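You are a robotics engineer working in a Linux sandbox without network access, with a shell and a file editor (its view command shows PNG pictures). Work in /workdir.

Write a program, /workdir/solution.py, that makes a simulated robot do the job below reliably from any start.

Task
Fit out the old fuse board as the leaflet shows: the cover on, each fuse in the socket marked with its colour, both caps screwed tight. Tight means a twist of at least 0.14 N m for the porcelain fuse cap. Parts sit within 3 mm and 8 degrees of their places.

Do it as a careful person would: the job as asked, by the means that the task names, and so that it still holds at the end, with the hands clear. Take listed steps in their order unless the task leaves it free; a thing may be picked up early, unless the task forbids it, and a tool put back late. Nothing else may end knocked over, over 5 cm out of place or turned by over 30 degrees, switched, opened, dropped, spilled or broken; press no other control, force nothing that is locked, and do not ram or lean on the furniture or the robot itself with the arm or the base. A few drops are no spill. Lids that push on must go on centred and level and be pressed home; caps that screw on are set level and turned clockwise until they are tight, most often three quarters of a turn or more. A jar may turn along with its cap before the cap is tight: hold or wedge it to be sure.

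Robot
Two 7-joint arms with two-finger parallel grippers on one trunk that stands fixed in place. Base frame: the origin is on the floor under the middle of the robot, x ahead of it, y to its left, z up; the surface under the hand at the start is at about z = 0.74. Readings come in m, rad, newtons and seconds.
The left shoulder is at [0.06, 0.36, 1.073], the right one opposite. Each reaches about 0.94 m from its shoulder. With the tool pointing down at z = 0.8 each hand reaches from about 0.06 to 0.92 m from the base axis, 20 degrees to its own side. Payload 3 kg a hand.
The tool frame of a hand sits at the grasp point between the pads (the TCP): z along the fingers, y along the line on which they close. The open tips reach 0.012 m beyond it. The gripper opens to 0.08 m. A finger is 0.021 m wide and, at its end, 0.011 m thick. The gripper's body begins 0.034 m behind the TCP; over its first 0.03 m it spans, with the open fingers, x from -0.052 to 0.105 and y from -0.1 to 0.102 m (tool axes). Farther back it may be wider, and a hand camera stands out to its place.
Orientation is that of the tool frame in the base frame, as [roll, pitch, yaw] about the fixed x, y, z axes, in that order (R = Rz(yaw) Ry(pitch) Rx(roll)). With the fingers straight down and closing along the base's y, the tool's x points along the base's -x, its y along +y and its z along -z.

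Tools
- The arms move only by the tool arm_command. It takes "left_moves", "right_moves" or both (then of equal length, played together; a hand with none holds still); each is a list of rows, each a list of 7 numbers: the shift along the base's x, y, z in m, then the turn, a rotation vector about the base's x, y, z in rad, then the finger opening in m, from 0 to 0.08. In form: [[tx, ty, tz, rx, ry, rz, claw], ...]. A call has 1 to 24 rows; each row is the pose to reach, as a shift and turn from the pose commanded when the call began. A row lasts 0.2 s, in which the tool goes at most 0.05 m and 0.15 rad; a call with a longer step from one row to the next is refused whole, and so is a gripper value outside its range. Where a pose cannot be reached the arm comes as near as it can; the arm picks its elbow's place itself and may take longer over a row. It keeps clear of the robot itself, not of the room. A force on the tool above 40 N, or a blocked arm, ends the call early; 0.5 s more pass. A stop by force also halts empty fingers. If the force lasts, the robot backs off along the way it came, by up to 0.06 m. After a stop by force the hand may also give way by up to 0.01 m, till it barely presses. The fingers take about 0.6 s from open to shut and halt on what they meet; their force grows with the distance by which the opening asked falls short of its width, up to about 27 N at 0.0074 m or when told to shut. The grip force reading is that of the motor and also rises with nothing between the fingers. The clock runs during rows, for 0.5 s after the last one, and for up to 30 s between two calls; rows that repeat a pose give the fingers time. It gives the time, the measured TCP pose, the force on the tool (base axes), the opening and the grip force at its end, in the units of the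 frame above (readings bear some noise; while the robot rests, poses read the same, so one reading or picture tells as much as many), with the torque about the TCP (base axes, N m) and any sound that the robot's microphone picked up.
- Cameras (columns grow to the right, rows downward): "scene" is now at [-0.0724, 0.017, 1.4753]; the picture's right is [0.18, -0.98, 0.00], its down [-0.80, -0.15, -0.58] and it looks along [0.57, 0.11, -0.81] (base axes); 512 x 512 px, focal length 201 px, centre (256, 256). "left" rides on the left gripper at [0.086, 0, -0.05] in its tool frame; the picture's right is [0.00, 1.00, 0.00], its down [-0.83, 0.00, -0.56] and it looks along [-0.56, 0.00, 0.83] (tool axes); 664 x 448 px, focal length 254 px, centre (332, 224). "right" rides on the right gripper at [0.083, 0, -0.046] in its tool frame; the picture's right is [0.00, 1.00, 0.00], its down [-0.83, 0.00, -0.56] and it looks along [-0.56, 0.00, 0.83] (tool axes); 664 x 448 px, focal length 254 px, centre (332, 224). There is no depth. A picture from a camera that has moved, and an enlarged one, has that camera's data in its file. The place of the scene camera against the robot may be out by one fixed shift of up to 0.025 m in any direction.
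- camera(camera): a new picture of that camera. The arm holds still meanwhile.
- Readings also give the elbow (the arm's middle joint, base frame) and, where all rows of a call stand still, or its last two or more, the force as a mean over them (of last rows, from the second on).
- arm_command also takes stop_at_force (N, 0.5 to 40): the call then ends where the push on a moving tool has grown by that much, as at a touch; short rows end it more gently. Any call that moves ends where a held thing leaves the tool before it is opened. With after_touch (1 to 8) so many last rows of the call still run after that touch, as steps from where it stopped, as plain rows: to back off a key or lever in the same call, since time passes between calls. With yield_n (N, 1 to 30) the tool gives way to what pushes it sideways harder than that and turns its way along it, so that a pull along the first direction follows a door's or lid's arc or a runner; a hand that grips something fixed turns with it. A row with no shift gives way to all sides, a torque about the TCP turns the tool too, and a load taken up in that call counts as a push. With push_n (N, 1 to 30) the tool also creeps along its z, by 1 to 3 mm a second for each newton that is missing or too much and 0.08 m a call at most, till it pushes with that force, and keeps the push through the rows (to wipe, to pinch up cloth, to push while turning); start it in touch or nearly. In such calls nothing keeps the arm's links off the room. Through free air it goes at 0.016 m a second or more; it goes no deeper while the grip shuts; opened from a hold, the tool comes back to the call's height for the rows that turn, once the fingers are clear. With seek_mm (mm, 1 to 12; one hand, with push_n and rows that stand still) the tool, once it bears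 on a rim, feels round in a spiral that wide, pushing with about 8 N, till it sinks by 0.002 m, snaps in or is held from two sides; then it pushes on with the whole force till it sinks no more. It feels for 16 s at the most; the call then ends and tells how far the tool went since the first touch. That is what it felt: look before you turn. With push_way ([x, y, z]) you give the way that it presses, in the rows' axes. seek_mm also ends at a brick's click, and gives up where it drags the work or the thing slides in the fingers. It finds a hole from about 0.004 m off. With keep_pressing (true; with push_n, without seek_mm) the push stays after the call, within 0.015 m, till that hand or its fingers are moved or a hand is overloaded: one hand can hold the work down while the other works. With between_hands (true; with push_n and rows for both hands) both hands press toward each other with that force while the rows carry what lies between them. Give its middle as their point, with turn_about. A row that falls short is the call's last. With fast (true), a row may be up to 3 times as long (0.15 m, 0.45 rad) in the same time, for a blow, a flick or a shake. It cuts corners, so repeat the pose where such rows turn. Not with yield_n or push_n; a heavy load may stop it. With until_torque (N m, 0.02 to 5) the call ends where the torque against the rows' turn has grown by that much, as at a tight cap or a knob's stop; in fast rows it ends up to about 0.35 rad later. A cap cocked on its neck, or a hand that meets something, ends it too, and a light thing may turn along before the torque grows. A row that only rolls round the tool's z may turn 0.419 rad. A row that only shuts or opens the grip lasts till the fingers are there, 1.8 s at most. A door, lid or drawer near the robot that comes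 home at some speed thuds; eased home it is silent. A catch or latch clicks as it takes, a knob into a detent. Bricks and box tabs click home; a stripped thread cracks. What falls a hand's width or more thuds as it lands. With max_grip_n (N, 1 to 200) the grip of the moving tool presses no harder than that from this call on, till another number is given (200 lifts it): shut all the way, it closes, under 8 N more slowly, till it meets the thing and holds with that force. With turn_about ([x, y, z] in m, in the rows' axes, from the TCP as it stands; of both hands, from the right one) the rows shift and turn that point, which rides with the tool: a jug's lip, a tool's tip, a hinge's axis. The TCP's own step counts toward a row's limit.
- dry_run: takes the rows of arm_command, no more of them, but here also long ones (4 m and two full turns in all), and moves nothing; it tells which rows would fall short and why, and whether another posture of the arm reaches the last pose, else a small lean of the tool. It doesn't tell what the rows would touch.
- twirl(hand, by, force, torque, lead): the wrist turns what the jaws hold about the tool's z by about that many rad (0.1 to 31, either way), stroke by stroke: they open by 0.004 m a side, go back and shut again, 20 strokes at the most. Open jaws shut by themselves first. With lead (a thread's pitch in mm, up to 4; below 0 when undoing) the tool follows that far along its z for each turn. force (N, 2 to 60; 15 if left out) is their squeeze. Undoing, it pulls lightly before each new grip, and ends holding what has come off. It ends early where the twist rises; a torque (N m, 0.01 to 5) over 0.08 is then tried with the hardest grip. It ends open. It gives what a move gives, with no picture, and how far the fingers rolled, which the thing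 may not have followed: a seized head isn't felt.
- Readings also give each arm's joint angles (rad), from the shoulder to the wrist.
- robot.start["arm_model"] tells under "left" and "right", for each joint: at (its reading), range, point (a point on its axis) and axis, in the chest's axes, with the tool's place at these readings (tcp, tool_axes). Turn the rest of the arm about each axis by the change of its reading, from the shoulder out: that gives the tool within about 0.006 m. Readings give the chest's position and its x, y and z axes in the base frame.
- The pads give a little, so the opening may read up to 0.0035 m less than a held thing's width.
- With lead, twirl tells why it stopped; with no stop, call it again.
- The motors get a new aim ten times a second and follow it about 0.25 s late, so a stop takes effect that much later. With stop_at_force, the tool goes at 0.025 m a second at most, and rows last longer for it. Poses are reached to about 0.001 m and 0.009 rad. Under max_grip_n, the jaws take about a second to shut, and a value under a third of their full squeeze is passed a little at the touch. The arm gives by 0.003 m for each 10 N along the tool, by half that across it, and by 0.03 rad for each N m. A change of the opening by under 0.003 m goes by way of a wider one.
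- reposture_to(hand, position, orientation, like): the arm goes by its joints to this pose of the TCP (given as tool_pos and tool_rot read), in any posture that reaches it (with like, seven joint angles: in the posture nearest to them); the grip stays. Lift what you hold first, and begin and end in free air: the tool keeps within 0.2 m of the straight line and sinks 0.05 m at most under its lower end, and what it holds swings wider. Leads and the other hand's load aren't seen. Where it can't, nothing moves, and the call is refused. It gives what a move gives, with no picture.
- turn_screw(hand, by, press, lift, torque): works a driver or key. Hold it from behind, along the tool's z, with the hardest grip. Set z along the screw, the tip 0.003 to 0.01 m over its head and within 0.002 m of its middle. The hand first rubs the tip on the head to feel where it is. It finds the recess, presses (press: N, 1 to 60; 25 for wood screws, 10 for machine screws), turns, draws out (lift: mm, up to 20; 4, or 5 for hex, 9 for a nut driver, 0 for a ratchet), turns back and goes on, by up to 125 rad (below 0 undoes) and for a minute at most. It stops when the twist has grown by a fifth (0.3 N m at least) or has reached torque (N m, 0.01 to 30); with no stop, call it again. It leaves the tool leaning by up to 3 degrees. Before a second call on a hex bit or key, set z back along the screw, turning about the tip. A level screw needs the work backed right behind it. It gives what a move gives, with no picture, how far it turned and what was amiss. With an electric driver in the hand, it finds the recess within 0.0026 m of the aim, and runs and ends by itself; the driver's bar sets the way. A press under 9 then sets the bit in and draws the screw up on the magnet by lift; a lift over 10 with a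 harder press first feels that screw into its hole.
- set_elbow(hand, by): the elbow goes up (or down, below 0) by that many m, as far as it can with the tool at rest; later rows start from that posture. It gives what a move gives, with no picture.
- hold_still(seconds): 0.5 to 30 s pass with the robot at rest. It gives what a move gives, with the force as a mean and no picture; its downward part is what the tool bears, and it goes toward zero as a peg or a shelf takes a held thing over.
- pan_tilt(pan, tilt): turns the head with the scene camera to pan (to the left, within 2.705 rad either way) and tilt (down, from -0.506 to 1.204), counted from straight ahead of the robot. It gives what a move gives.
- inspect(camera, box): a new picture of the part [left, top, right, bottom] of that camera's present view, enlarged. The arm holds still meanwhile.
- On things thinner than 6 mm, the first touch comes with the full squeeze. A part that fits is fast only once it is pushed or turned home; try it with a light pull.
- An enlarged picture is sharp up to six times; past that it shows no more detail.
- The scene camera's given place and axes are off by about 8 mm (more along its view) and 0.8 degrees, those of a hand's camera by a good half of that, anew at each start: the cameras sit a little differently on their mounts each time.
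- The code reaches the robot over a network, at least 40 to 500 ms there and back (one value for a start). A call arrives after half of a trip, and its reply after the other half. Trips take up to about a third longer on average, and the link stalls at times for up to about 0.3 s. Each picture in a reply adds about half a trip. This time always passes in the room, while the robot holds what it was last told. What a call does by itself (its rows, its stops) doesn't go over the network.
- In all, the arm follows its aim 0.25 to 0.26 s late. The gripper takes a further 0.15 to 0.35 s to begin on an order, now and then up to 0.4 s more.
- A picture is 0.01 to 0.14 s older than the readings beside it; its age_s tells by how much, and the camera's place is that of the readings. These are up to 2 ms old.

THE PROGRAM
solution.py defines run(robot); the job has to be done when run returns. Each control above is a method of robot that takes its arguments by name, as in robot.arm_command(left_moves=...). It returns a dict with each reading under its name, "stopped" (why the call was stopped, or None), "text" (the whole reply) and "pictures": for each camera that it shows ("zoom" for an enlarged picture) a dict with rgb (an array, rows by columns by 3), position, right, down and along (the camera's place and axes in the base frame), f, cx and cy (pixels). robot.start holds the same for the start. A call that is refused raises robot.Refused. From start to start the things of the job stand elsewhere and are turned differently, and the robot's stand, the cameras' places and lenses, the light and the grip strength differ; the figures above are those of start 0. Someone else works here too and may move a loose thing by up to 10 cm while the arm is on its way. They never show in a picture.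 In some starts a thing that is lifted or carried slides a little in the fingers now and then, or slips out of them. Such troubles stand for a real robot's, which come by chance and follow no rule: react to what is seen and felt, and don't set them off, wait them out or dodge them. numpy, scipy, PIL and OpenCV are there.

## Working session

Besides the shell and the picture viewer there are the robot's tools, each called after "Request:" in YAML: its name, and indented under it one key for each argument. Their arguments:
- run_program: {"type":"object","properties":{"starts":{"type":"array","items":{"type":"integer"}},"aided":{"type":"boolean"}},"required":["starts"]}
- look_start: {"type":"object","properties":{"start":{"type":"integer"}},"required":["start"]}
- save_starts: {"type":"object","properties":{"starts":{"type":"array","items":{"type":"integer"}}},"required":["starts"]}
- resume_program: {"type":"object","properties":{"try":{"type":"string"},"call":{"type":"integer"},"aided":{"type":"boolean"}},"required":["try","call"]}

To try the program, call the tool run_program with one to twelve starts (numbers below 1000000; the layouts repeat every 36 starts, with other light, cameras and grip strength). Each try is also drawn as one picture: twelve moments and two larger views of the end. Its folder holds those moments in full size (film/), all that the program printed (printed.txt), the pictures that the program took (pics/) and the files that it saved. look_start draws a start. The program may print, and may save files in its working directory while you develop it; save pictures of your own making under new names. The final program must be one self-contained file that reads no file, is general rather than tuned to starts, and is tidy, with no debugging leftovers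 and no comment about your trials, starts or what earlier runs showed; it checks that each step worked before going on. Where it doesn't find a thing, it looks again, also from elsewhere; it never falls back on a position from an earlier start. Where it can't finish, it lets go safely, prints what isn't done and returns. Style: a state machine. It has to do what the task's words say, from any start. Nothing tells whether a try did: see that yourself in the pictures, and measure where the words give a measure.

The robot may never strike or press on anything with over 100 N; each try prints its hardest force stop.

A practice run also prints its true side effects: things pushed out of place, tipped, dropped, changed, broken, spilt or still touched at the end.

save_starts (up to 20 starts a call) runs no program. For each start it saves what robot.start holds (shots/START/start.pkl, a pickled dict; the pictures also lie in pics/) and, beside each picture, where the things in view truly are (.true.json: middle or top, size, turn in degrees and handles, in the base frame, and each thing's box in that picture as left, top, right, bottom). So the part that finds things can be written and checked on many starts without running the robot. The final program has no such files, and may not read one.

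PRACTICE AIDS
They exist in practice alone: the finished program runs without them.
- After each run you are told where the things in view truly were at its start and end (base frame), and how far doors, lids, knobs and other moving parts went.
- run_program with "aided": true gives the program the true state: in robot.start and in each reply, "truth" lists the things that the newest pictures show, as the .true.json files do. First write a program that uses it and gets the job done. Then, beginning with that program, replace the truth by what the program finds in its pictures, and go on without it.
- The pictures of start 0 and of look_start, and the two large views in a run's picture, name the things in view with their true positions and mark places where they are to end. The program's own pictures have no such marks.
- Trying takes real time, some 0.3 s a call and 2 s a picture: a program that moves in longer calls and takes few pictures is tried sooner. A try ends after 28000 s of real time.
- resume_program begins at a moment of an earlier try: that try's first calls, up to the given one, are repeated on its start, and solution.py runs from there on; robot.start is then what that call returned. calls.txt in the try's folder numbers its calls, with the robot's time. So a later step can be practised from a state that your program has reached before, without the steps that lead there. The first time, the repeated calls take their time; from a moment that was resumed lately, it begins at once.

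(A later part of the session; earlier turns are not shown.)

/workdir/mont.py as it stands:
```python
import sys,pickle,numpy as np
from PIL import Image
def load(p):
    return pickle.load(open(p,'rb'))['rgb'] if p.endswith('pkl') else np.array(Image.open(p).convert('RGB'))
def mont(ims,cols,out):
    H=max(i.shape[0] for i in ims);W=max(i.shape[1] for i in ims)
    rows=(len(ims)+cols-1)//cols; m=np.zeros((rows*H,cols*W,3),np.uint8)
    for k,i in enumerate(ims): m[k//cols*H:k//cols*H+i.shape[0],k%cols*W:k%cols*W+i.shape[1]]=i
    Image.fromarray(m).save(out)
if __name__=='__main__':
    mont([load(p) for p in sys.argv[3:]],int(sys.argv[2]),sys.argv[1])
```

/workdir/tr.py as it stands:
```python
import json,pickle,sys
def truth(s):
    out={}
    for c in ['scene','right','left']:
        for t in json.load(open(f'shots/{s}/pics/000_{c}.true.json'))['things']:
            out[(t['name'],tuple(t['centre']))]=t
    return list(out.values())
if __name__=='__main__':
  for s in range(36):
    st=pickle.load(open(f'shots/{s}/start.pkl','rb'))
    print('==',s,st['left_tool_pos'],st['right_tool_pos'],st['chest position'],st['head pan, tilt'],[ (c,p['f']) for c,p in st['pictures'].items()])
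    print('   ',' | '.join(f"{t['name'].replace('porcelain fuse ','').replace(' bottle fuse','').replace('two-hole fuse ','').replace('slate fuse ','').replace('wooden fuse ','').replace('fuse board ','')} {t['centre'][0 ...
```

```bash
cd /workdir; cat src/e_arm.py src/f_plan.py
```

```text
# ---------------------------------------------------------------- moving

ROW_SHIFT, ROW_TURN, MAX_ROWS = 0.045, 0.14, 24
TOUCH, STEP = 4, 0.004  # the force that counts as a touch, and the length of a careful step
OVER_ALL = 1.05  # a height of the TCP at which the hand clears the leaflets
# The hand as boxes (low and high corner, tool axes, y >= 0); the fingers' y counts from the pad's face.
FINGER_BOXES = np.array([[(-11, 0, -9), (11, 12, 12)], [(-11, 2, -34), (11, 25, -9)]]) * MM
BODY_BOXES = np.array([[(-31, 0, -105), (31, 103, -34)], [(-53, 0, -90), (0, 22, -38)],
                       [(0, 0, -80), (106, 22, -34)], [(-52, 0, -270), (52, 52, -105)]]) * MM


def step_between(start, end):
    return np.r_[end[:3, 3] - start[:3, 3], rotvec(end @ inverse(start))]


def lowest(pose, boxes):
    """The height of these boxes' lowest corner over the TCP."""
    up = np.array([pose[2, 0], -abs(pose[2, 1]), pose[2, 2]])
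    return (boxes.mean(1) @ up - np.ptp(boxes, axis=1) / 2 @ np.abs(up)).min()


def least_gap(pose, boxes, points):
    """The least distance of these points from the boxes of a hand in this pose."""
    local = apply(inverse(pose), points)
    local[:, 1] = np.abs(local[:, 1])
    outside = np.maximum(np.abs(local[:, None] - boxes.mean(1)) - np.ptp(boxes, axis=1) / 2, 0)
    return np.sqrt((outside ** 2).sum(-1).min(initial=1))


class Arm:
    """One arm with its hand and camera. readings, the robot's latest, is shared with the other arm."""

    def __init__(self, robot, side, readings):
        self.robot, self.side, self.readings = robot, side, readings
        model = robot.start["arm_model"][side]
        self.shoulder = np.add(readings["chest position"], np.array(model["point"][0]) @ readings["chest axes"])
        self.mirror = np.sign(np.dot(model["axis"][6], model["tool_axes"][2]))  # the arms are mirror images
        low, high = model["range"][6]
        self.mid_roll, self.half_roll = -self.mirror * (low + high) / 2, (high - low) / 2
        self.resting = pointing_down(self.shoulder + (0.17, 0.19 * np.sign(self.shoulder[1]), 0.03), 0.0)
        self.opening = 0.08
        self.mount = np.zeros(6)
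        self.calibrated = False
        self.spoilt = []  # tool poses that came to nothing
        self.first_view = View(robot.start["pictures"][side], self.pose, self.gap, self.mount)
        self.camera = inverse(self.pose) @ self.first_view.given

    @property
    def pose(self):
        turn = Rotation.from_euler("xyz", self.readings[f"{self.side}_tool_rot"])
        return frame(self.readings[f"{self.side}_tool_pos"], turn.as_rotvec())

    @property
    def gap(self):
        return self.readings[f"{self.side}_opening"]

    @property
    def twist(self):
        return self.readings[f"{self.side}_ft_torque"][2]

    @property
    def height(self):
        return self.pose[2, 3]

    @property
    def roll(self):
        return self.split(self.pose)[6]

    # -- what the arm can reach, and what it would touch

    def bearing(self, point):
        return np.arctan2(point[1] - self.shoulder[1], point[0] - self.shoulder[0])

    def split(self, pose):
        """A tool pose as bearing and distance from the shoulder, height, lean, and roll from mid range."""
        at, lean = pose[:3, 3], swing(-UP, pose[:3, 2])
        ahead = -(frame(turn=-lean) @ pose)[:3, 0]
        roll = wrap(np.arctan2(ahead[1], ahead[0]) - self.bearing(at) - self.mid_roll)
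        return np.r_[self.bearing(at), distance(at[:2], self.shoulder[:2]), at[2], lean, roll]

    def join(self, values):
        bearing, out, height, *lean, roll = values
        at = *(self.shoulder[:2] + out * np.array([np.cos(bearing), np.sin(bearing)])), height
        return frame(at, lean) @ pointing_down((0, 0, 0), bearing + self.mid_roll + roll)

    def wrist(self, pose):
        along = pose[:3, 2]
        flange = pose[:3, 3] - 0.207 * along
        out = flange - self.shoulder
        return flange - 0.088 * unit(out - (out @ along) * along)

    def overreach(self, pose):
        """By how much the pose is too far from the shoulder, and too near (scaled down, for wider margins)."""
        wrist = self.wrist(pose) - self.shoulder
        length = np.linalg.norm(wrist)
        return length - 0.711, 0.4 * max(0.185 - length, 0.13 - np.linalg.norm(wrist[:2]))

    def within_reach(self, pose):
        """The pose, moved level to or from the shoulder as far as the arm asks."""
        outward = unit((pose[:3, 3] - self.shoulder) * (1, 1, 0))
        for _ in range(60):
            far, near = self.overreach(pose)
            if max(far, near) < -0.02:
                break
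            pose = frame(0.01 * np.sign(near - far) * outward) @ pose
        return pose

    def clearance(self, pose, points, opening=None, load=None):
        """The least distance of hand and forearm from these points, and of the hand's body from the table.

        The fingers count if their opening is given, and so does a load (its points in the tool's axes)."""
        boxes = BODY_BOXES if opening is None else np.vstack([BODY_BOXES, FINGER_BOXES + (0, opening / 2, 0)])
        if load is not None:
            boxes = np.vstack([boxes, [(load.min(0), load.max(0))]])
        if pose[2, 3] + lowest(pose, boxes) < TABLE + 0.002:
            return -1.0
        points = points[((points - pose[:3, 3]) ** 2).sum(1) < 0.16]
        wrist = self.wrist(pose)
        forearm = wrist + np.outer((0, 0.1, 0.2), unit(self.shoulder - wrist))
        return min(least_gap(pose, boxes, points), pose[2, 3] + lowest(pose, BODY_BOXES) - TABLE + 0.001,
                   np.sqrt(((points[:, None] - forearm) ** 2).sum(-1).min(initial=1)) - 0.085)

    def path(self, poses, step):
        """Close poses from the first of these through the others, round the shoulder and within the wrist's range."""
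        found = []
        for start, end in zip(map(self.split, poses), map(self.split, poses[1:])):
            length = np.linalg.norm((end - start) * (max(start[1], end[1]), 1, 1, 0.25, 0.25, 0.25, 0.25))
            found += map(self.join, np.linspace(start, end, int(length / step) + 2)[1:])
        return found

    def viewpoint(self, target, roll=0.0):
        """A tool pose over all things from which the camera faces the target, or as nearly as the arm can."""
        poses = []
        for tilt in (-0.2, 0.0, 0.2, 0.4):
            pose = pointing_down((0, 0, OVER_ALL), self.bearing(target) + roll, tilt)
            camera = pose @ self.camera
            seen = camera[:3, 3] + camera[:3, 2] * (target[2] - camera[2, 3]) / camera[2, 2]
            poses.append(frame(target - seen) @ pose)
        return self.within_reach(min(poses, key=lambda pose: max(*self.overreach(pose), -0.03)))

    # -- commands

    def call(self, control, **arguments):
        reply = getattr(self.robot, control)(**arguments)
        self.readings.update(reply)
        return reply

    def rows(self, rows, **options):
        """Play rows of shift and turn; tells whether the call was stopped."""
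        moves = [[*map(float, row), float(self.opening)] for row in rows]
        return bool(self.call("arm_command", **{f"{self.side}_moves": moves}, **options)["stopped"])

    def go(self, *poses, pace=1.0, **options):
        """Move through these poses; tells whether the move was stopped or fell short."""
        ahead = self.path([self.pose, *poses], 0.005)
        while ahead:
            start, rows = self.pose, [np.zeros(6)]
            steps = [step_between(start, pose) for pose in ahead]
            for done, step in enumerate(steps, 1):
                following = (steps[done] if done < len(steps) else np.inf) - rows[-1]
                if np.linalg.norm(following[:3]) > ROW_SHIFT * pace or np.linalg.norm(following[3:]) > ROW_TURN:
                    rows.append(step)
                    if len(rows) > MAX_ROWS or np.linalg.norm(step[3:]) > 2.9:
                        break
            if self.rows(rows[1:], **options) or self.way_to(ahead[done - 1]) is None:
                return True
            ahead = ahead[done:]
        return False

    def way_to(self, pose):
        """The shift and turn to a pose that the tool should be at or near; None if it is not."""
        step = step_between(self.pose, pose)
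        return step if np.linalg.norm(step[:3]) < 0.015 and np.linalg.norm(step[3:]) < 0.12 else None

    def creep(self, pose, share=1.0, down=0.0):
        """Go slowly this share of the way to a near pose, and down; tells whether something was touched."""
        step = self.way_to(pose)
        if step is None:
            raise Setback("the arm fell short of its pose")
        step = share * step - (0, 0, down, 0, 0, 0)
        count = int(np.linalg.norm(step[:3]) / 0.0015) + 1
        return self.rows(np.linspace(0 * step, step, count + 1)[1:], stop_at_force=TOUCH)

    def sink(self, pose, height):
        """Come down on a pose from this height over it, until a touch. Poses scatter, so misses count by half."""
        heights, step = np.linspace(height, 0, int(height / (2 * STEP)) + 1, endpoint=False, retstep=True)
        if not self.go(raised(pose, height), stop_at_force=TOUCH):
            any(self.creep(raised(pose, left), 0.5, -step) for left in heights)

    def screw(self, angle, step, lead=0.0, **options):
        """Turn clockwise (back, below 0) in rows of this step, sinking by lead per turn; tells whether stopped."""
        angles = np.linspace(0, angle, int(np.ceil(abs(angle) / step)) + 1)[1:]
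        return self.rows([(0, 0, -lead * a / (2 * np.pi), 0, 0, -a) for a in angles], **options)

    def grip(self, opening):
        self.opening = opening
        self.rows([np.zeros(6)])

    def look(self, zoom_on=None):
        """A new picture: the whole view, or enlarged so that it just holds these points."""
        if zoom_on is None:
            picture = self.robot.camera(camera=self.side)["pictures"][self.side]
        else:
            whole = self.first_view
            pixels = whole.project(apply(whole.tool @ inverse(self.pose), zoom_on))
            size = np.array(whole.rgb.shape[1::-1])
            half = size / 2 * np.clip((np.ptp(pixels, axis=0) / size).max() * 1.2, 0.25, 1)
            middle = np.clip((pixels.min(0) + pixels.max(0)) / 2, half, size - half)
            box = [int(value) for value in (*(middle - half), *(middle + half))]
            picture = self.robot.inspect(camera=self.side, box=box)["pictures"]["zoom"]
        return View(picture, self.pose, self.gap, self.mount)


# ---------------------------------------------------------------- the parts and how to hold them

@dataclass(frozen=True)
class Part:
    width: float  # between the pads
    tips: float  # height of the finger tips over its foot, to carry it
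    tips_home: float  # the same, to press or screw it home
    seat: float  # height of its foot over the table when it is home
    entry: float  # height of its foot over the seat where it first comes near the board's parts
    spins: int  # how many turns about its axis are tried; each leaves it looking the same
    likeness: float = SURE  # the least match score, seen from close by


FUSE = Part(0.0215, 0.024, 0.035, 0.029, 0.034, 24)
PARTS = {"cover": Part(0.054, 0.007, 0.014, 0.021, 0.042, 2, FAINT), "green fuse": FUSE, "red fuse": FUSE,
         "cap": Part(0.034, 0.007, 0.013, 0.0525, 0.027, 24)}
THREAD_DEPTH, THREAD_PITCH, TIGHT_TWIST = 0.0085, 0.0036, 0.19
MID_STROKE, STROKE = 1.15, 2.5  # the wrist screws in the part of its range that keeps the camera off the trunk
TILTS = 0, 0.2, -0.2, 0.3, -0.3, 0.4, -0.4, 0.5, -0.5, 0.6, 0.75
LEAST_DIP = 0.3  # of the fingers' direction
HOVER, SPARE_OPENING, ROOMY, LONGEST_SLIDE = 0.06, 0.014, 0.025, 0.025


@dataclass(eq=False)
class Grip:
    hold: np.ndarray  # the tool's pose in the part's axes
    width: float
    cost: float
    fits: bool = True  # False: the fingers would be where the board is

    @property
    def opening(self):
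        return self.width + SPARE_OPENING


@dataclass(eq=False)
class Plan:
    cost: float
    arm: Arm
    grip: Grip
    pick: np.ndarray
    spot: np.ndarray = None  # where the part is to be put down on the way; None if it goes straight to the board
    setbacks: int = 0  # since the part was gripped


def holding_at(tips, tilt=0.0, offset=0.0, yaw=0.0):
    """A hold that has the lowest corner of the fingers at this height, and the TCP this far along x."""
    hold = pointing_down((offset, 0, 0), yaw, tilt)
    return raised(hold, tips - lowest(hold, FINGER_BOXES))


def cover_grips():
    """Across its width, upright or overturned; by a corner of its side; and through its holes."""
    _, _, on_side, on_top = stances("cover")
    part, found = PARTS["cover"], []
    for tilt, offset in product(TILTS, (0, 0.025, -0.025, 0.045, -0.045)):
        hold = holding_at(part.tips + 0.015 * abs(tilt), tilt, offset)  # a tilted palm must stay over its long top
        cost = 1.5 * abs(tilt) + 10 * abs(offset)
        found += [Grip(hold, part.width, cost), Grip(inverse(on_top) @ hold, part.width, cost + 2, False)]
    for tilt, yaw in product((0.75, 0.5, -0.5), (0, np.pi)):
        hold = inverse(on_side) @ spin(yaw) @ holding_at(0.03, tilt, np.sign(tilt) * 0.054)
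        found.append(Grip(hold, 0.036, 2, False))
    for tilt, (offset, width, cost) in product(TILTS, ((0, 0.0225, 1), (0.056, 0.011, 1.4), (-0.056, 0.011, 1.4))):
        found.append(Grip(holding_at(0.019, tilt, offset, np.pi / 2), width, cost + abs(tilt), False))
    return found + [Grip(spin(np.pi / 2) @ holding_at(0.023, 0.8, 0.005), 0.0225, 2, False)]


def round_grips(kind):
    """From above: upright; lying on its side, near its head or else by both ends; and standing on its head."""
    _, lying, _, on_head = stances(kind)
    part = PARTS[kind]
    found = [Grip(holding_at(part.tips, tilt), part.width, 1.5 * abs(tilt)) for tilt in TILTS]
    for tilt, yaw in product(TILTS, (0, np.pi)):
        hold = inverse(lying) @ holding_at(0.004, tilt, lying[0, 3] + part.tips + 0.014, yaw)
        found.append(Grip(hold, part.width, 2 + abs(tilt) / 2, workable(raised(hold, TABLE + part.seat))))
    length = on_head[2, 3]
    found.append(Grip(inverse(lying) @ holding_at(0.004, 0, lying[0, 3] + length / 2, np.pi / 2), length, 2.5, False))
    return found + [Grip(inverse(on_head) @ holding_at(part.tips - 0.003, tilt), part.width, 2, False) for tilt in TILTS]


def grips(kind):
    """The ways to hold a part that keep the palm off it, the plainest first."""
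    found = cover_grips() if kind == "cover" else round_grips(kind)
    points = Thing(kind, UPRIGHT).points
    return sorted((grip for grip in found if least_gap(grip.hold, BODY_BOXES, points) > 0.001), key=lambda grip: grip.cost)


def workable(pose):
    """Do the fingers point down and close about level, with the hand over the table?"""
    return (pose[2, 2] < -LEAST_DIP and abs(pose[2, 1]) < 0.5
            and pose[2, 3] + lowest(pose, np.vstack([BODY_BOXES, FINGER_BOXES])) > TABLE + 0.002)


def tool_poses(kind, where, hold):
    """The workable tool poses that hold a part resting there."""
    angles = np.linspace(0, 2 * np.pi, PARTS[kind].spins, endpoint=False)
    return [pose for pose in (where @ spin(angle) @ hold for angle in angles) if workable(pose)]


def best_pose(arm, kind, where, hold, obstacles, opening=None):
    """The cost of the best of those tool poses, and that pose."""
    best, roll_now = (np.inf, None), arm.roll
    for pose in tool_poses(kind, where, hold):
        roll = arm.split(pose)[6]
        strain = max(*arm.overreach(pose), *arm.overreach(raised(pose, 0.04)))
        inward = pose[:2, 2] @ unit(arm.shoulder - pose[:3, 3])[:2]
        cost = 0.06 * abs(roll) + 0.03 * abs(roll - roll_now) + 25 * max(0, strain + 0.015)
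        cost += 3 * max(0, 0.22 - distance((pose @ arm.camera)[:2, 3], arm.shoulder[:2]))
        cost += 2 * abs(pose[2, 1]) + 2 * max(0, inward - 0.4) + 3 * max(0, pose[2, 2] + 0.6)
        cost += sum(max(0, 1 - distance(pose[:3] * (1, 1, 1, 20), other[:3] * (1, 1, 1, 20))) for other in arm.spoilt)
        if cost < best[0] and strain < 0 and abs(roll) < arm.half_roll - 0.3:
            gap = min(arm.clearance(backed(pose, back), obstacles, opening) for back in (0, HOVER / 2, HOVER))
            cost += max(0, 1 - gap / ROOMY)
            if gap > 0.003 and cost < best[0]:
                best = cost, pose
    return best
```

```bash
cd /workdir; sed -n 1,270p src/g_job.py
```

```text
# ---------------------------------------------------------------- the job

STEPS = ("cover", None), ("green fuse", "green"), ("red fuse", "red"), ("cap", "green"), ("cap", "red")
LOOKOUTS = np.array([(x, y, TABLE) for x, y in
                     ((0.6, -0.2), (0.5, 0.15), (0.8, 0.0), (0.8, -0.35), (0.45, -0.55), (0.35, -0.2))])
SIDES = -1.1, 0.0, 1.1  # rolls of the hand that show a thing from three sides
PATIENCE = 12  # setbacks in one step
IN_HAND = np.array([0.003, 0.001, 0.004, 0.01, 0.06, 0.01])
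IN_PLACE = np.array([0.002, 0.002, 0.005, 0.12, 0.12, 0])


class Job:
    """A state machine: each state is a method that returns the next. A Setback leads to recover."""

    def __init__(self, robot):
        self.robot = robot
        readings = dict(robot.start)
        self.arms = [Arm(robot, side, readings) for side in ("right", "left")]
        self.first_views = [arm.first_view for arm in self.arms]
        self.scene = None
        self.steps = list(STEPS)
        self.grips = grips(self.kind)
        self.target = None  # the step's part as it was last seen at rest
        self.plan = None
        self.in_hand = None  # the pose of the held part in the tool's axes
        self.on_board = False  # the step's part may be in its place
        self.proud = 0.0  # how far over its seat it was last seen
        self.tight = False
        self.setbacks = 0
        self.given_up = False

    def run(self):
        state = self.find_board
        while state:
            try:
                state = state()
            except (Setback, self.robot.Refused) as trouble:
                print(f"Setback in {state.__name__}: {trouble}")
                self.setbacks += 1
                state = None if state == self.finish else self.finish if self.given_up else self.recover
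            if self.setbacks > PATIENCE and not self.given_up:
                state = self.give_up

    # -- states

    def find_board(self):
        self.rise(self.arms[0])
        self.rest(self.arms[1])
        for view in chain(self.first_views, map(self.look_at, LOOKOUTS)):
            boards = detect(view, "board")
            if boards and boards[0].score > SURE:
                self.scene = Scene(boards[0])
                return self.survey
        raise Setback("the board is nowhere to be seen")

    def survey(self):
        """Look at the board from three sides and from close by: take stock, and fit the camera's mount."""
        arm, scene = self.arm, self.scene
        views, self.first_views, sights = self.first_views, [], []
        for roll in SIDES:
            views.append(self.look_at(scene.board.at + 0.03 * UP, roll))
            sights.append(arm.look(scene.board.points))
        self.fit_mount(sights, 0.015)
        scene.survey(views)
        for roll in (1.7, 0.6):
            pose = arm.within_reach(pointing_down(scene.board.at + 0.14 * UP, arm.bearing(scene.board.at) + roll))
            if arm.clearance(pose, scene.obstacles(), arm.opening) > 0.01:
                self.travel(pose)
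                sights.append(arm.look())
        self.fit_mount(sights, 0.006)
        arm.calibrated = True
        return self.prepare if self.target else self.choose

    def choose(self):
        """Take the surest of the known things that could be the step's part."""
        parts = [thing for thing in self.scene.loose if thing.kind == self.kind and self.scene.promise(thing) > SURE]
        self.target = max(parts, key=self.scene.promise, default=None)
        return self.prepare if self.target else self.search

    def search(self):
        """Look round the table for the step's part, however it rests, and examine all that might be it."""
        scene = self.scene
        last_place = (self.target or scene.board).middle
        for spot, roll in product([last_place, scene.board.at, *LOOKOUTS], SIDES):
            view = self.look_at(spot, roll)
            scene.follow_board(view)
            scene.note(view)
            for suspect in sorted(scene.suspects(view, self.kind),
                                  key=lambda thing: distance(thing.middle, last_place) - scene.promise(thing)):
                if scene.promise(suspect) > FAINT and self.examine(suspect):
                    return self.prepare
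        scene.doubts.clear()
        raise Setback(f"the {self.kind} is nowhere to be seen")

    def prepare(self):
        """Settle which arm takes the part, how, and whether it must be put down on the way."""
        scene, part = self.scene, self.target
        scene.settle(part)
        picks = self.picks()
        self.plan = self.cheapest([plan for plan in picks if plan.grip.fits], [None]) or self.detour(picks)
        if not self.plan:
            scene.loose = [thing for thing in scene.loose if thing.score > SURE]
            scene.doubts.append(part.middle)
            raise Setback(f"there is no way to take the {self.kind} where it is")
        if self.plan.arm is not self.arm:
            self.rest(self.arm)
            self.arm = self.plan.arm
        return self.approach if self.arm.calibrated else self.survey

    def approach(self):
        """Go over the part and see whether all is still as planned."""
        arm, plan, scene, known = self.arm, self.plan, self.scene, self.target
        arm.opening = plan.grip.opening
        self.travel(backed(plan.pick, HOVER))
        view = arm.look()
        scene.loose.remove(known)
        scene.follow_board(view)
        scene.note(view)
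        guesses = [thing for thing in [known, *scene.loose]
                   if thing.kind == self.kind and distance(thing.at, known.at) < 0.6 * known.radius]
        part = max((self.refit(guess, view) for guess in guesses), key=lambda thing: thing.score)
        if part.score < FAINT:
            arm.spoilt.append(plan.pick)
            scene.doubts.append(known.middle)
            raise Setback(f"the {self.kind} is not where it was seen")
        self.target = part
        scene.settle(part)
        pick = best_pose(arm, self.kind, part.pose, plan.grip.hold, scene.obstacles(part), plan.grip.opening)[1]
        if pick is None:
            self.setbacks += 1
            arm.spoilt.append(plan.pick)
            return self.prepare
        plan.pick = pick
        return self.grasp

    def grasp(self):
        """Go down round the part, look once more, shut the fingers and lift."""
        arm, plan = self.arm, self.plan
        hold = inverse(self.target.pose) @ plan.pick
        arm.spoilt.append(plan.pick)  # if this comes to nothing, another pose gets its turn
        self.reach_down(plan.pick)
        part = self.refit(self.target, arm.look(self.target.points))
        if part.score < GLIMPSED or distance((part.pose @ hold)[:3, 3], plan.pick[:3, 3]) > 0.005:
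            raise Setback(f"the {self.kind} is not between the fingers")
        arm.creep(part.pose @ hold)
        self.in_hand = inverse(hold)
        self.in_hand[::2, 3] = (inverse(arm.pose) @ part.pose)[::2, 3]
        self.scene.loose.remove(self.target)
        arm.grip(0)
        self.check_hold()
        self.on_board = True
        arm.go(raised(arm.pose, 0.01), arm.within_reach(raised(arm.pose, HOVER)))
        return self.carry

    def carry(self):
        """Bring the part over its place, and measure both it and the board there."""
        arm, scene = self.arm, self.scene
        self.check_hold()
        above = LONGEST_SLIDE + STEP + (self.part.entry if self.plan.spot is None else 0)
        goal = self.goal
        self.travel(raised(self.tool_for(goal), above))
        if self.plan.spot is not None:
            return self.put_down
        if not scene.follow_board(self.look_past_part()):
            raise Setback("the board is not where it was")
        if distance(self.goal[:3, 3], goal[:3, 3]) > 0.01:
            return self.carry
        self.measure_hold()
        return self.insert

    def set_aside(self):
        """Find a free spot for the held part."""
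        self.plan = self.detour([replace(self.plan, grip=replace(self.plan.grip, hold=inverse(self.in_hand)))]) or self.plan
        if self.plan.spot is None:
            raise Setback(f"there is no room to put the {self.kind} down")
        return self.carry

    def put_down(self):
        """Set the part on the table, to take it anew from there."""
        self.measure_hold()
        self.arm.sink(raised(self.tool_for(self.goal), -0.002), 3 * STEP)
        self.target, self.on_board = self.held, False
        self.setbacks += 1
        self.let_go(self.plan.grip.opening)
        return self.finish if self.given_up else self.search

    def insert(self):
        """Lower the part into its place; where it catches, feel for the way in."""
        arm = self.arm
        home = self.tool_for(self.goal)
        deepest = home[2, 3] + (THREAD_DEPTH if self.kind == "cap" else 0)
        limit = deepest - 0.003
        if self.kind != "cover":  # the fingers stop short of the socket's rim
            limit = max(limit, TABLE + RIM_TOP * MM - lowest(home, FINGER_BOXES) + 0.002)
            deepest = max(deepest, limit)
        arm.sink(raised(home, limit - home[2, 3]), home[2, 3] + self.part.entry + 2 * STEP - limit)
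        self.check_hold()
        if arm.height > deepest + 0.0025:
            self.feel_in()
        if arm.height > deepest + 0.005:
            arm.go(raised(arm.pose, 0.03))
            raise Setback(f"the {self.kind} did not go in")
        self.let_go(self.plan.grip.opening)
        return self.check

    def check(self):
        """See from two sides how the part sits, and what it still needs."""
        views = []
        for roll in (0.4, 1.8):
            self.travel(self.over_seat(HOVER, self.arm.mirror * roll))
            views.append(self.arm.look())
        if not self.scene.follow_board(*views):
            raise Setback("the board is not where it was")
        part = self.seen_in_place(views)
        self.on_board = part is not None
        if not part:
            raise Setback(f"the {self.kind} is not in its place")
        self.proud = part.at[2] - self.seat_pose[2, 3]
        if self.proud < 0.002 and (self.tight or self.kind != "cap"):
            return self.next_step
        self.setbacks += 1
        return self.tighten if self.kind == "cap" and self.proud < THREAD_DEPTH + 0.002 else self.seat

    def seat(self):
        """Take hold again, higher up, and work the part home."""
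        self.arm.opening = opening = self.part.width + SPARE_OPENING
        pose = self.over_seat(self.proud, self.arm.mirror * (0.25, 1.8)[self.setbacks % 2])
        if self.kind == "cover":
            pose = raised(self.tool_for(self.seat_pose, holding_at(self.part.tips_home)), self.proud)
        self.reach_down(pose)
        self.arm.creep(pose)
        self.arm.grip(0)
        self.feel_in()
        self.let_go(opening)
        return self.check

    def tighten(self):
        """Screw the cap down stroke by stroke, slowly near its end, until its twist rises."""
        arm = self.arm
        arm.opening = opening = self.part.width + 0.01
        proud, first_roll = self.proud, arm.mirror * MID_STROKE + STROKE / 2
        self.reach_down(self.over_seat(proud, first_roll))
        while proud > -THREAD_PITCH:
            arm.creep(self.over_seat(max(proud, 0), first_roll))
            arm.grip(0)
            step = 0.3 if proud > THREAD_PITCH * STROKE / (2 * np.pi) + 0.001 else 0.125
            if arm.screw(STROKE, step, THREAD_PITCH * (proud > 0), until_torque=0.12) and self.twist_home():
                self.tight = True
                break
            turned = first_roll - arm.roll
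            proud -= THREAD_PITCH * max(turned, 1) / (2 * np.pi)
            arm.grip(opening)
            arm.screw(-turned, 0.4)
        self.let_go(opening)
        return self.check

    def next_step(self):
        kind, label = self.steps.pop(0)
        self.scene.fitted[label] = kind
        self.scene.reshape_board()
        self.target, self.plan, self.on_board, self.tight, self.setbacks = None, None, False, False, 0
        self.arm.spoilt.clear()
        if not self.steps:
            return self.finish
        self.grips = grips(self.kind)
        return self.choose
```

```bash
cd /workdir; sed -n 271,520p src/g_job.py; cat dbg.py inj.py
```

```text
    def recover(self):
        """After a setback: get clear, look from above at the place where it happened, and go on from what is seen."""
        place = self.arm.pose[:3, 3] * (1, 1, 0) + TABLE * UP
        if not self.holding:
            self.let_go(max(self.arm.opening, 0.04))
        if not self.scene:
            return self.find_board
        view = self.look_at(place)
        self.scene.follow_board(view)
        if not self.arm.calibrated:
            return self.survey
        self.scene.note(view)
        if self.holding:
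            self.plan.setbacks += 1
            return self.carry if self.plan.setbacks < 2 else self.set_aside
        return self.check if self.on_board else self.search

    def give_up(self):
        self.given_up = True
        return self.set_aside if self.holding else self.finish

    def finish(self):
        """Get the hand clear, and tell how the job stands."""
        left = ", ".join(f"{kind} ({label} socket)" if label else kind for kind, label in self.steps)
        print(f"Not done: {left}" if left else "The board is fitted out.")
        if self.holding:
            self.arm.go(raised(self.arm.pose, TABLE - self.held.points[:, 2].min()), stop_at_force=TOUCH)
        self.let_go(max(self.arm.opening, 0.04))
        self.rise(self.arm)
        return None

    # -- the step at hand

    @property
    def kind(self):
        return self.steps[0][0]

    @property
    def part(self):
        return PARTS[self.kind]

    @property
    def seat_pose(self):
        return self.scene.place_on_board(self.steps[0][1], self.part.seat)

    @property
    def goal(self):
        return self.seat_pose if self.plan.spot is None else self.plan.spot

    @property
    def held(self):
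        return Thing(self.kind, self.arm.pose @ self.in_hand, SURE)

    @property
    def holding(self):
        return self.in_hand is not None and abs(self.arm.gap - self.plan.grip.width + 0.001) < 0.004

    # -- planning

    def picks(self):
        """The ways to take the part where it rests, the cheapest first."""
        obstacles, found = self.scene.obstacles(self.target), []
        for arm, grip in product(self.arms, self.grips):
            cost, pick = best_pose(arm, self.kind, self.target.pose, grip.hold, obstacles, grip.opening)
            if pick is not None:
                found.append(Plan(cost + grip.cost + 0.5 * (arm is not self.arm), arm, grip, pick))
        return sorted(found, key=lambda plan: plan.cost)

    def cheapest(self, picks, spots):
        """The best way to go on from one of these picks to one of these spots (None: the part's place)."""
        obstacles, best, least = self.scene.obstacles(self.target), None, np.inf
        for plan, spot in product(picks, spots):
            where, opening = (self.seat_pose, None) if spot is None else (spot, plan.grip.opening)
            if plan.cost < least:
                cost = plan.cost + best_pose(plan.arm, self.kind, where, plan.grip.hold, obstacles, opening)[0]
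                if cost < least:
                    best, least = replace(plan, cost=cost, spot=spot), cost
        return best

    def detour(self, picks):
        """A plan that puts the part down on the free table, as near to upright as one of these picks allows."""
        for stance in stances(self.kind):
            able = [plan for plan in picks if tool_poses(self.kind, raised(stance, TABLE), plan.grip.hold)]
            if able and (plan := self.cheapest(able, self.handy_spots(stance))):
                return plan
        return None

    def handy_spots(self, stance):
        """Poses in this stance, on the free table near the board, from which the part is easy to take on."""
        part, board = self.target, self.scene.board
        obstacles, found = self.scene.obstacles(part), []
        arm = min(self.arms, key=lambda arm: distance(arm.shoulder, board.at))
        grip = min((grip for grip in self.grips if workable(raised(stance @ grip.hold, TABLE))),
                   key=lambda grip: (not grip.fits, round((stance @ grip.hold)[2, 2], 2)))
        spots = self.scene.free_spots(Thing(self.kind, UPRIGHT).radius, part)[:150:4]
        for heading in np.arange(1 if stance is UPRIGHT and self.kind != "cover" else 8) * np.pi / 4:
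            poses = [frame(spot, heading * UP) @ stance for spot in spots]
            costs = [best_pose(arm, self.kind, pose, grip.hold, obstacles, grip.opening)[0]
                     + distance(spot, board.at) + distance(spot, part.at) for spot, pose in zip(spots, poses)]
            found += [poses[k] for k in np.argsort(costs)[:3] if costs[k] < np.inf]
        return found

    def tool_for(self, goal, hold=None):
        """The tool pose that has the part at this goal."""
        hold = inverse(self.in_hand) if hold is None else hold
        pose = best_pose(self.arm, self.kind, goal, hold, self.scene.obstacles())[1]
        if pose is None:
            raise Setback(f"the {self.kind} cannot be brought to its place as it is held")
        return pose

    def over_seat(self, height, roll):
        """The tool pose with this roll, upright and this high over where it would hold the seated part."""
        return self.arm.join(np.r_[self.arm.split(raised(self.seat_pose @ holding_at(self.part.tips_home), height))[:6], roll])

    # -- looking

    def aim_at(self, spot, roll):
        self.rise(self.arm)
        if not self.holding:
            self.arm.opening = 0.08
        self.arm.go(self.arm.viewpoint(spot, roll))

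    def look_at(self, spot, roll=0.0):
        self.aim_at(spot, roll)
        return self.look_past_part()

    def look_past_part(self):
        view = self.arm.look()
        if self.holding:
            view.hide(self.held.points)
        return view

    def examine(self, suspect):
        """Look at a suspect from three sides, enlarged; tells whether it is the step's part."""
        views = []
        for roll in SIDES:
            self.aim_at(suspect.middle, roll)
            views.append(self.arm.look(suspect.middle + (0.03 + suspect.radius) * np.vstack([np.eye(3), -np.eye(3)])))
        part = self.scene.identify(views, suspect)
        if part.score < self.part.likeness:
            self.scene.doubts.append(suspect.middle)
            return False
        self.target = part
        return True

    def refit(self, part, view):
        return fit(Thing(self.kind, part.pose), [view], RESTING, 0.004, behind=self.scene.board)

    def fit_mount(self, sights, within):
        """Fit the board and the camera's mount to several pictures at once."""
        for share in (1, 0.4):
            fit(self.scene.board, sights, FLAT, within * share, mount_slack=np.repeat((0.004, 0.006), 3))
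        if self.scene.board.score < SURE:
            self.arm.mount[:] = 0
            raise Setback("the pictures of the board do not agree")

    def measure_hold(self):
        """Find the part in the fingers, where it may have slid down or swung round."""
        tool, held = self.arm.pose, self.held
        view = self.arm.look(np.vstack([held.points, held.points - LONGEST_SLIDE * UP]))
        for swings in ((0,), (0.2, -0.2), (0.45, -0.45, 0.7, -0.7)):
            tries = [fit(Thing(self.kind, raised(tool @ frame(turn=(0, angle, 0)) @ self.in_hand, -slide)),
                         [view], IN_HAND, 0.003, tool, self.scene.board)
                     for angle, slide in product(swings, np.linspace(0, LONGEST_SLIDE, 6))]
            best = max(tries, key=lambda thing: thing.score - 10 * distance(thing.at, held.at))
            if best.score > FAINT:
                self.in_hand = inverse(tool) @ best.pose
                return

    def seen_in_place(self, views):
        """The step's part as the pictures show it on the board, or None."""
        shape = SHAPES["cover"][:1] if self.kind == "cover" else None
        tries = [fit(Thing(self.kind, raised(self.seat_pose, proud), shape=shape,
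                           hidden_below=-1 if shape else RIM_TOP * MM - self.part.seat - proud + 0.001),
                     views, IN_PLACE, 0.004, behind=self.scene.board) for proud in np.arange(5) * 0.004]
        best = max(tries, key=lambda thing: thing.score)
        return best if best.score > self.part.likeness else None

    # -- moving

    def rise(self, arm):
        if arm.height < OVER_ALL - 0.01:
            arm.go(arm.within_reach(raised(arm.pose, OVER_ALL - arm.height)))

    def rest(self, arm):
        self.rise(arm)
        arm.go(arm.resting)

    def travel(self, goal):
        """Move to a pose by the lowest route that keeps clear of all things."""
        arm, obstacles = self.arm, self.scene.obstacles()
        start = arm.pose
        load = None if self.in_hand is None else Thing(self.kind, self.in_hand).points
        routes = [[goal]] + [[arm.within_reach(raised(pose, max(0, height - pose[2, 3]))) for pose in (start, goal)]
                             + [goal] for height in (0.89, 0.96, OVER_ALL)]

        def risk(route):
            gaps = np.array([arm.clearance(pose, obstacles, max(arm.opening, arm.gap), load)
                             for pose in arm.path([start, *route], 0.015)])
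            return (np.maximum(1 - gaps / ROOMY, 0) ** 3 + 0.005).sum()

        if arm.go(*min(routes, key=risk)):
            arm.spoilt.append(goal)
            raise Setback("the arm did not get to its pose")

    def reach_down(self, pose):
        """Bring the open fingers down along their length, to a last step from the pose."""
        self.travel(backed(pose, HOVER))
        if self.arm.go(backed(pose, STEP), stop_at_force=TOUCH):
            raise Setback("the fingers did not get down")

    def feel_in(self):
        self.arm.rows([np.zeros(6)] * 4, push_n=6, seek_mm=3, push_way=[0, 0, -1])

    def twist_home(self):
        """Turn on by small steps while measuring the twist; tells whether it got high enough."""
        twists = []
        for _ in range(12):
            self.arm.screw(0.04, 0.04)
            twists.append(self.arm.twist)
            self.arm.grip(0)
            twists.append(self.arm.twist)
            if np.mean(twists[-4:]) > TIGHT_TWIST and len(twists) >= 4:
                return True
        return False

    def let_go(self, opening):
        """Open the fingers and draw them back."""
        self.in_hand = None
        self.arm.grip(opening)
        if self.arm.height < 0.87:
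            self.arm.go(backed(self.arm.pose, HOVER), pace=0.5)

    def check_hold(self):
        if not self.holding:
            raise Setback(f"the {self.kind} is not in the fingers")


def run(robot):
    Job(robot).run()


# ---- development hooks
import pickle as _pickle, functools as _ft, time as _time
np.set_printoptions(precision=3, suppress=True, linewidth=200)
_count = [0]
_look = Arm.look
_log = open("log.txt", "w")
_job = [None]
def _p(*a):
    print(*a, file=_log); _log.flush()
def _saving_look(self, zoom_on=None):
    view = _look(self, zoom_on)
    j = _job[0]
    _pickle.dump(dict(rgb=np.uint8(view.rgb), focal=view.focal, centre=view.centre, given=view.given, tool=view.tool, gap=self.gap, mount=view.mount.copy(), side=self.side, t=self.readings["t"],
                      in_hand=j.in_hand, step=j.steps[:1], board=j.scene and (j.scene.board.pose, j.scene.board.shape)), open("v%03d.pkl" % _count[0], "wb"))
    _p("    v%03d" % _count[0], "zoom" if zoom_on is not None else "whole")
    _count[0] += 1
    return view
Arm.look = _saving_look
_call = Arm.call
def _logging_call(self, control, **a):
    r = _call(self, control, **a)
    rows = a.get(self.side + "_moves", [])
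    _p("      %.1f %s %d rows %s pos %s gap %.4f F %s %s %s" % (r["t"], control, len(rows), {k: v for k, v in a.items() if not k.endswith("moves")} or "", np.round(self.pose[:3, 3], 4).tolist(), self.gap, str(r[self.side + "_ft_force"]) + " Tz %.2f" % self.twist, (r["stopped"] or "")[:90],
        " | ".join(l for l in r["text"].split("\n") if any(w in l for w in ("short", "sound", "rolled", "since", "heard")))))
    return r
Arm.call = _logging_call
_fit = fit
def fit(thing, views, slack, start_within, *a, **k):
    before = thing.at.copy()
    _fit(thing, views, slack, start_within, *a, **k)
    import sys
    who = sys._getframe(1).f_code.co_name
    if who not in ("detect", "follow_board") and not (who == "<genexpr>" and sys._getframe(2).f_code.co_name != "approach"):
        _p("      fit[%s] %s score %.2f at %s moved %s tilt %.1f" % (who, thing.kind, thing.score, np.round(thing.at, 4).tolist(), np.round((thing.at - before) * 1000, 1), np.degrees(np.arccos(min(1, thing.pose[2, 2])))))
    return thing
def _wrap(name):
    f = getattr(Job, name)
    @_ft.wraps(f)
    def g(self):
        _job[0] = self
        _p("%.1f %s %s" % (self.arm.readings["t"], name.upper(), self.steps[:1])); t0 = _time.process_time()
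        try:
            nxt = f(self)
        except Exception as e:
            _p("  !!", repr(e)); raise
        if name in ("survey", "search", "approach", "recover") and self.scene:
            _p("   loose:", [(t.kind, np.round(t.at[:2], 3).tolist(), round(t.score, 2)) for t in self.scene.loose])
        if name == "survey":
            _p("   leaflets:", [(np.round(t.at[:2], 3).tolist(), round(np.degrees(rotvec(t.pose)[2]))) for t in self.scene.leaflets], self.scene.labels, self.arm.mount * 1000)
        if name == "prepare" and self.plan:
            p = self.plan; _p("   plan: cost %.2f %s pick %s gripcost %.2f spot %s" % (p.cost, p.arm.side, p.arm.split(p.pick), p.grip.cost, None if p.spot is None else p.spot[:3, 3]))
        if _time.process_time() - t0 > 3: _p("   cpu %.1f" % (_time.process_time() - t0))
        return nxt
    setattr(Job, name, g)
for _n in "find_board survey choose search prepare approach grasp carry set_aside put_down insert check seat tighten next_step recover give_up finish".split():
    _wrap(_n)
_identify = Scene.identify
def _log_identify(self, views, suspect):
    part = _identify(self, views, suspect)
    _pickle.dump(dict(kind=suspect.kind, pose=suspect.pose, leaflets=[l.pose for l in self.leaflets], found=part.pose, score=part.score), open("id%03d.pkl" % (_count[0] - 3), "wb"))
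    _p("   IDENTIFY suspect %.2f at %s z.z %.2f -> score %.2f support %.0f middle %s z-axis %s" % (suspect.score, suspect.middle, suspect.pose[2, 2], part.score, part.support, part.middle, part.pose[:3, 2]))
    return part
Scene.identify = _log_identify


# ---- injected troubles (development only)
_rng = np.random.default_rng(int(_time.time() * 1000) % 2 ** 31)
_state = [None]
_armed = {}
_NAMES = {"cover": "two-hole fuse cover", "red fuse": "red bottle fuse", "green fuse": "green bottle fuse", "cap": "porcelain fuse cap"}
def _truth():
    j = _job[0]
    found = [t for t in j.robot.camera(camera=j.arm.side).get("truth") or [] if t["name"] == _NAMES[j.kind]]
    for t in found: _p("      TRUTH", t["centre"], "yaw", t["yaw"], "tilt", t["tilt"], t["foot_top_z"])
    return found
_identify2 = Scene.identify
def _identify3(self, views, suspect):
    part = _identify2(self, views, suspect)
    _pickle.dump(_truth(), open("tr%03d.pkl" % (_count[0] - 3), "wb"))
    return part
Scene.identify = _identify3
_rows = Arm.rows
def _dropping_rows(self, rows, **o):
    j = _job[0]
    key = len(j.steps)
    if key not in _armed:
        _armed[key] = _rng.choice(["grasp", "carry"], p=[LIFT_SHARE, 1 - LIFT_SHARE]) if _rng.random() < DROP.get(j.kind if j.steps else None, 0) else None
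    if j.steps and j.holding and self.opening == 0 and _armed[key] == _state[0] and np.linalg.norm(rows[-1][:3]) > 0.03:
        _armed[key] = None
        k = _rng.integers(0, len(rows))
        moves = [[*map(float, row), 0.0] for row in rows[:k]] + [[*map(float, row), float(j.plan.grip.width + 0.008)] for row in (list(rows) + [rows[-1]] * 3)[k:k + 4]]
        if _state[0] == "grasp":
            moves = [[*map(float, np.array(rows[-1]) * f), 0.0] for f in np.array([0.5, 1]) * _rng.uniform(0.3, 1)]
            if _rng.random() < FLING:
                axis = j.arm.pose[:3, 1] * _rng.choice([1, -1]) if j.kind != "cover" or _rng.random() < 0.4 else j.arm.pose[:3, 0] * _rng.choice([1, -1])
                top = np.array(rows[-1]); top[2] = 0.09; angle = _rng.uniform(0.5, 0.9)
                moves = [[*map(float, top * f), 0.0] for f in (0.4, 0.7, 1)] + [[*map(float, top[:3]), *map(float, axis * angle * f), 0.0] for f in np.linspace(0, 1, 8)[1:]]
            moves += [moves[-1][:6] + [float(j.plan.grip.width + 0.008)]] * 3
        _p("   INJECT drop in", _state[0], k, "of", len(rows))
        self.call("arm_command", **{self.side + "_moves": moves[:24]})
        _rows(self, [np.zeros(6)])
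        return True
    return _rows(self, rows, **o)
Arm.rows = _dropping_rows
def _track(name):
    f = getattr(Job, name)
    @_ft.wraps(f)
    def g(self):
        _state[0] = name
        return f(self)
    setattr(Job, name, g)
for _n in "find_board survey choose search prepare approach grasp carry set_aside put_down insert check seat tighten next_step recover give_up finish".split():
    _track(_n)
_tool_for = Job.tool_for
_skewed = {}
def _skew_tool_for(self, goal, hold=None):
    pose = _tool_for(self, goal, hold)
    if _state[0] == "insert" and SKEW.get(self.kind) and len(self.steps) not in _skewed:
        a = _rng.uniform(0, 6.28); d = _rng.uniform(*SKEW[self.kind]); _skewed[len(self.steps)] = 1
        _p("   INJECT skew %.1f mm" % (d * 1000))
        pose = frame((d * np.cos(a), d * np.sin(a), 0)) @ pose
    return pose
Job.tool_for = _skew_tool_for
DROP, SKEW, LIFT_SHARE, FLING = {}, {}, 0.35, 0.5
```

```bash
cd /workdir; ls runs | tail -30; ls runs/035* | head -30; cat ov.py; cat t17.py; cat tl.py
```

```text
022_start17
022_start18
022_start20
022_start34
022_start5
022_start7
023_start0
024_start34
025_start34
026_start34
027_start1
027_start11
027_start12
027_start14
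027_start3
027_start8
028_start3
029_start36
029_start38
029_start40
029_start45
029_start47
029_start55
029_start56
029_start70
034_start70
035_start1
035_start12
035_start26
035_start3
runs/035_start1:
calls.txt
film
film.png
log.txt
pics
printed.txt
solution.py
v000.pkl
v001.pkl
v002.pkl
v003.pkl
v004.pkl
v005.pkl
v006.pkl
v007.pkl
v008.pkl
v009.pkl
v010.pkl
v011.pkl
v012.pkl
v013.pkl
v014.pkl
v015.pkl
v016.pkl
v017.pkl
v018.pkl
v019.pkl
v020.pkl
v021.pkl
# overlay: python3 ov.py out.png  run:vNNN:kind:x,y,z[,yaw] ...
import sys
from tl import *
def one(spec):
    parts=spec.split(':'); v=vload(f'runs/{parts[0]}/v{int(parts[1]):03d}.pkl')
    if len(parts)==2: return np.uint8(v.rgb)
    c=[float(x) for x in parts[3].split(',')]
    th=S.Thing(parts[2].replace('_',' '),S.frame(c[:3],(0,0,np.radians(c[3]) if len(c)>3 else 0)))
    im=overlay(v,[th],1); im[v.masked>0]=im[v.masked>0]*0.7
    return im
if __name__=='__main__': mont([one(s) for s in sys.argv[3:]],int(sys.argv[2]),sys.argv[1])
import sys
from tl import *
run=sys.argv[1]; t=np.array(eval(sys.argv[2])); ims=[]
for n in sys.argv[3:]:
    v=vload(f'runs/{run}/v{int(n):03d}.pkl'); x,y=np.int32(v.project(t)); h=int(0.09*v.focal/S.distance(v.pose[:3,3],t))
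    im=np.pad(np.uint8(v.rgb),((500,500),(500,500),(0,0)))[y+500-h:y+500+h,x+500-h:x+500+h]; ims.append(cv2.resize(im,(300,300),interpolation=cv2.INTER_CUBIC))
mont(ims,4,'o.png')
import pickle,numpy as np,cv2,json,time
from scipy.spatial.transform import Rotation
import main as S
from tr import truth
from mont import mont
np.set_printoptions(precision=2,suppress=True,linewidth=200)
KIND={'slate fuse board':'board','two-hole fuse cover':'cover','red bottle fuse':'red fuse','green bottle fuse':'green fuse','porcelain fuse cap':'cap','wooden fuse stand':'stand'}
def toolpose(r,h): return S.frame(r[h+'_tool_pos'],Rotation.from_euler('xyz',r[h+'_tool_rot']).as_rotvec())
def startview(s,h):
    st=pickle.load(open(f'shots/{s}/start.pkl','rb'))
    return S.View(st['pictures'][h],toolpose(st,h),st[h+'_opening'],np.zeros(6))
def pklview(f,mount):
    p=pickle.load(open(f,'rb')); r=p['reading']; h=p.get('hand','right')
    if h+'_tool_pos' in r: return S.View(p,toolpose(r,h),r[h+'_opening'],mount)
    v=S.View(p,np.eye(4),0.08,mount)
    cam=np.eye(4); cam[:3,:3]=np.array([[0,1,0],[-.8267,0,-.5625],[-.5625,0,.8267]]).T; cam[:3,3]=(0.0864,0,-0.05); v.tool=v.given@np.linalg.inv(cam); return v
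def things(s):
    return [S.Thing(KIND[t['name']],S.frame((*t['centre'][:2],S.TABLE),(0,0,np.radians(t['yaw'])))) for t in truth(s) if t['name'] in KIND]
def overlay(v,ths,scale=2,crop=None,pad=25):
    im=cv2.resize(np.uint8(v.rgb),None,fx=scale,fy=scale,interpolation=cv2.INTER_CUBIC); allp=[]
    for th in ths:
        pts,n,seen,cl=v.edges(th,2); px=v.project(S.apply(th.pose,pts)); allp.append(px)
        for p,q,c in zip(px,seen,cl):
            good=c>0.5 and np.linalg.norm(p-q)<1.3
            cv2.circle(im,tuple(np.int32(((p+.5)*scale-.5)*16)),16,(0,255,255) if good else (255,0,255),-1,cv2.LINE_AA,4)
    if crop:
        a=np.vstack(allp); lo=np.maximum((a.min(0)-pad)*scale,0).astype(int); hi=((a.max(0)+pad)*scale).astype(int); im=im[lo[1]:hi[1],lo[0]:hi[0]]
    return im
def vload(f,mount=None):
    p=pickle.load(open(f,'rb')); g=p['given']
    pic=dict(rgb=p['rgb'],f=p['focal'],cx=p['centre'][0]+.5,cy=p['centre'][1]+.5,position=g[:3,3],right=g[:3,0],down=g[:3,1],along=g[:3,2])
    v=S.View(pic,p['tool'],p['gap'],p['mount'].copy() if mount is None else mount); v.t=p['t']; v.side=p['side']; return v
```

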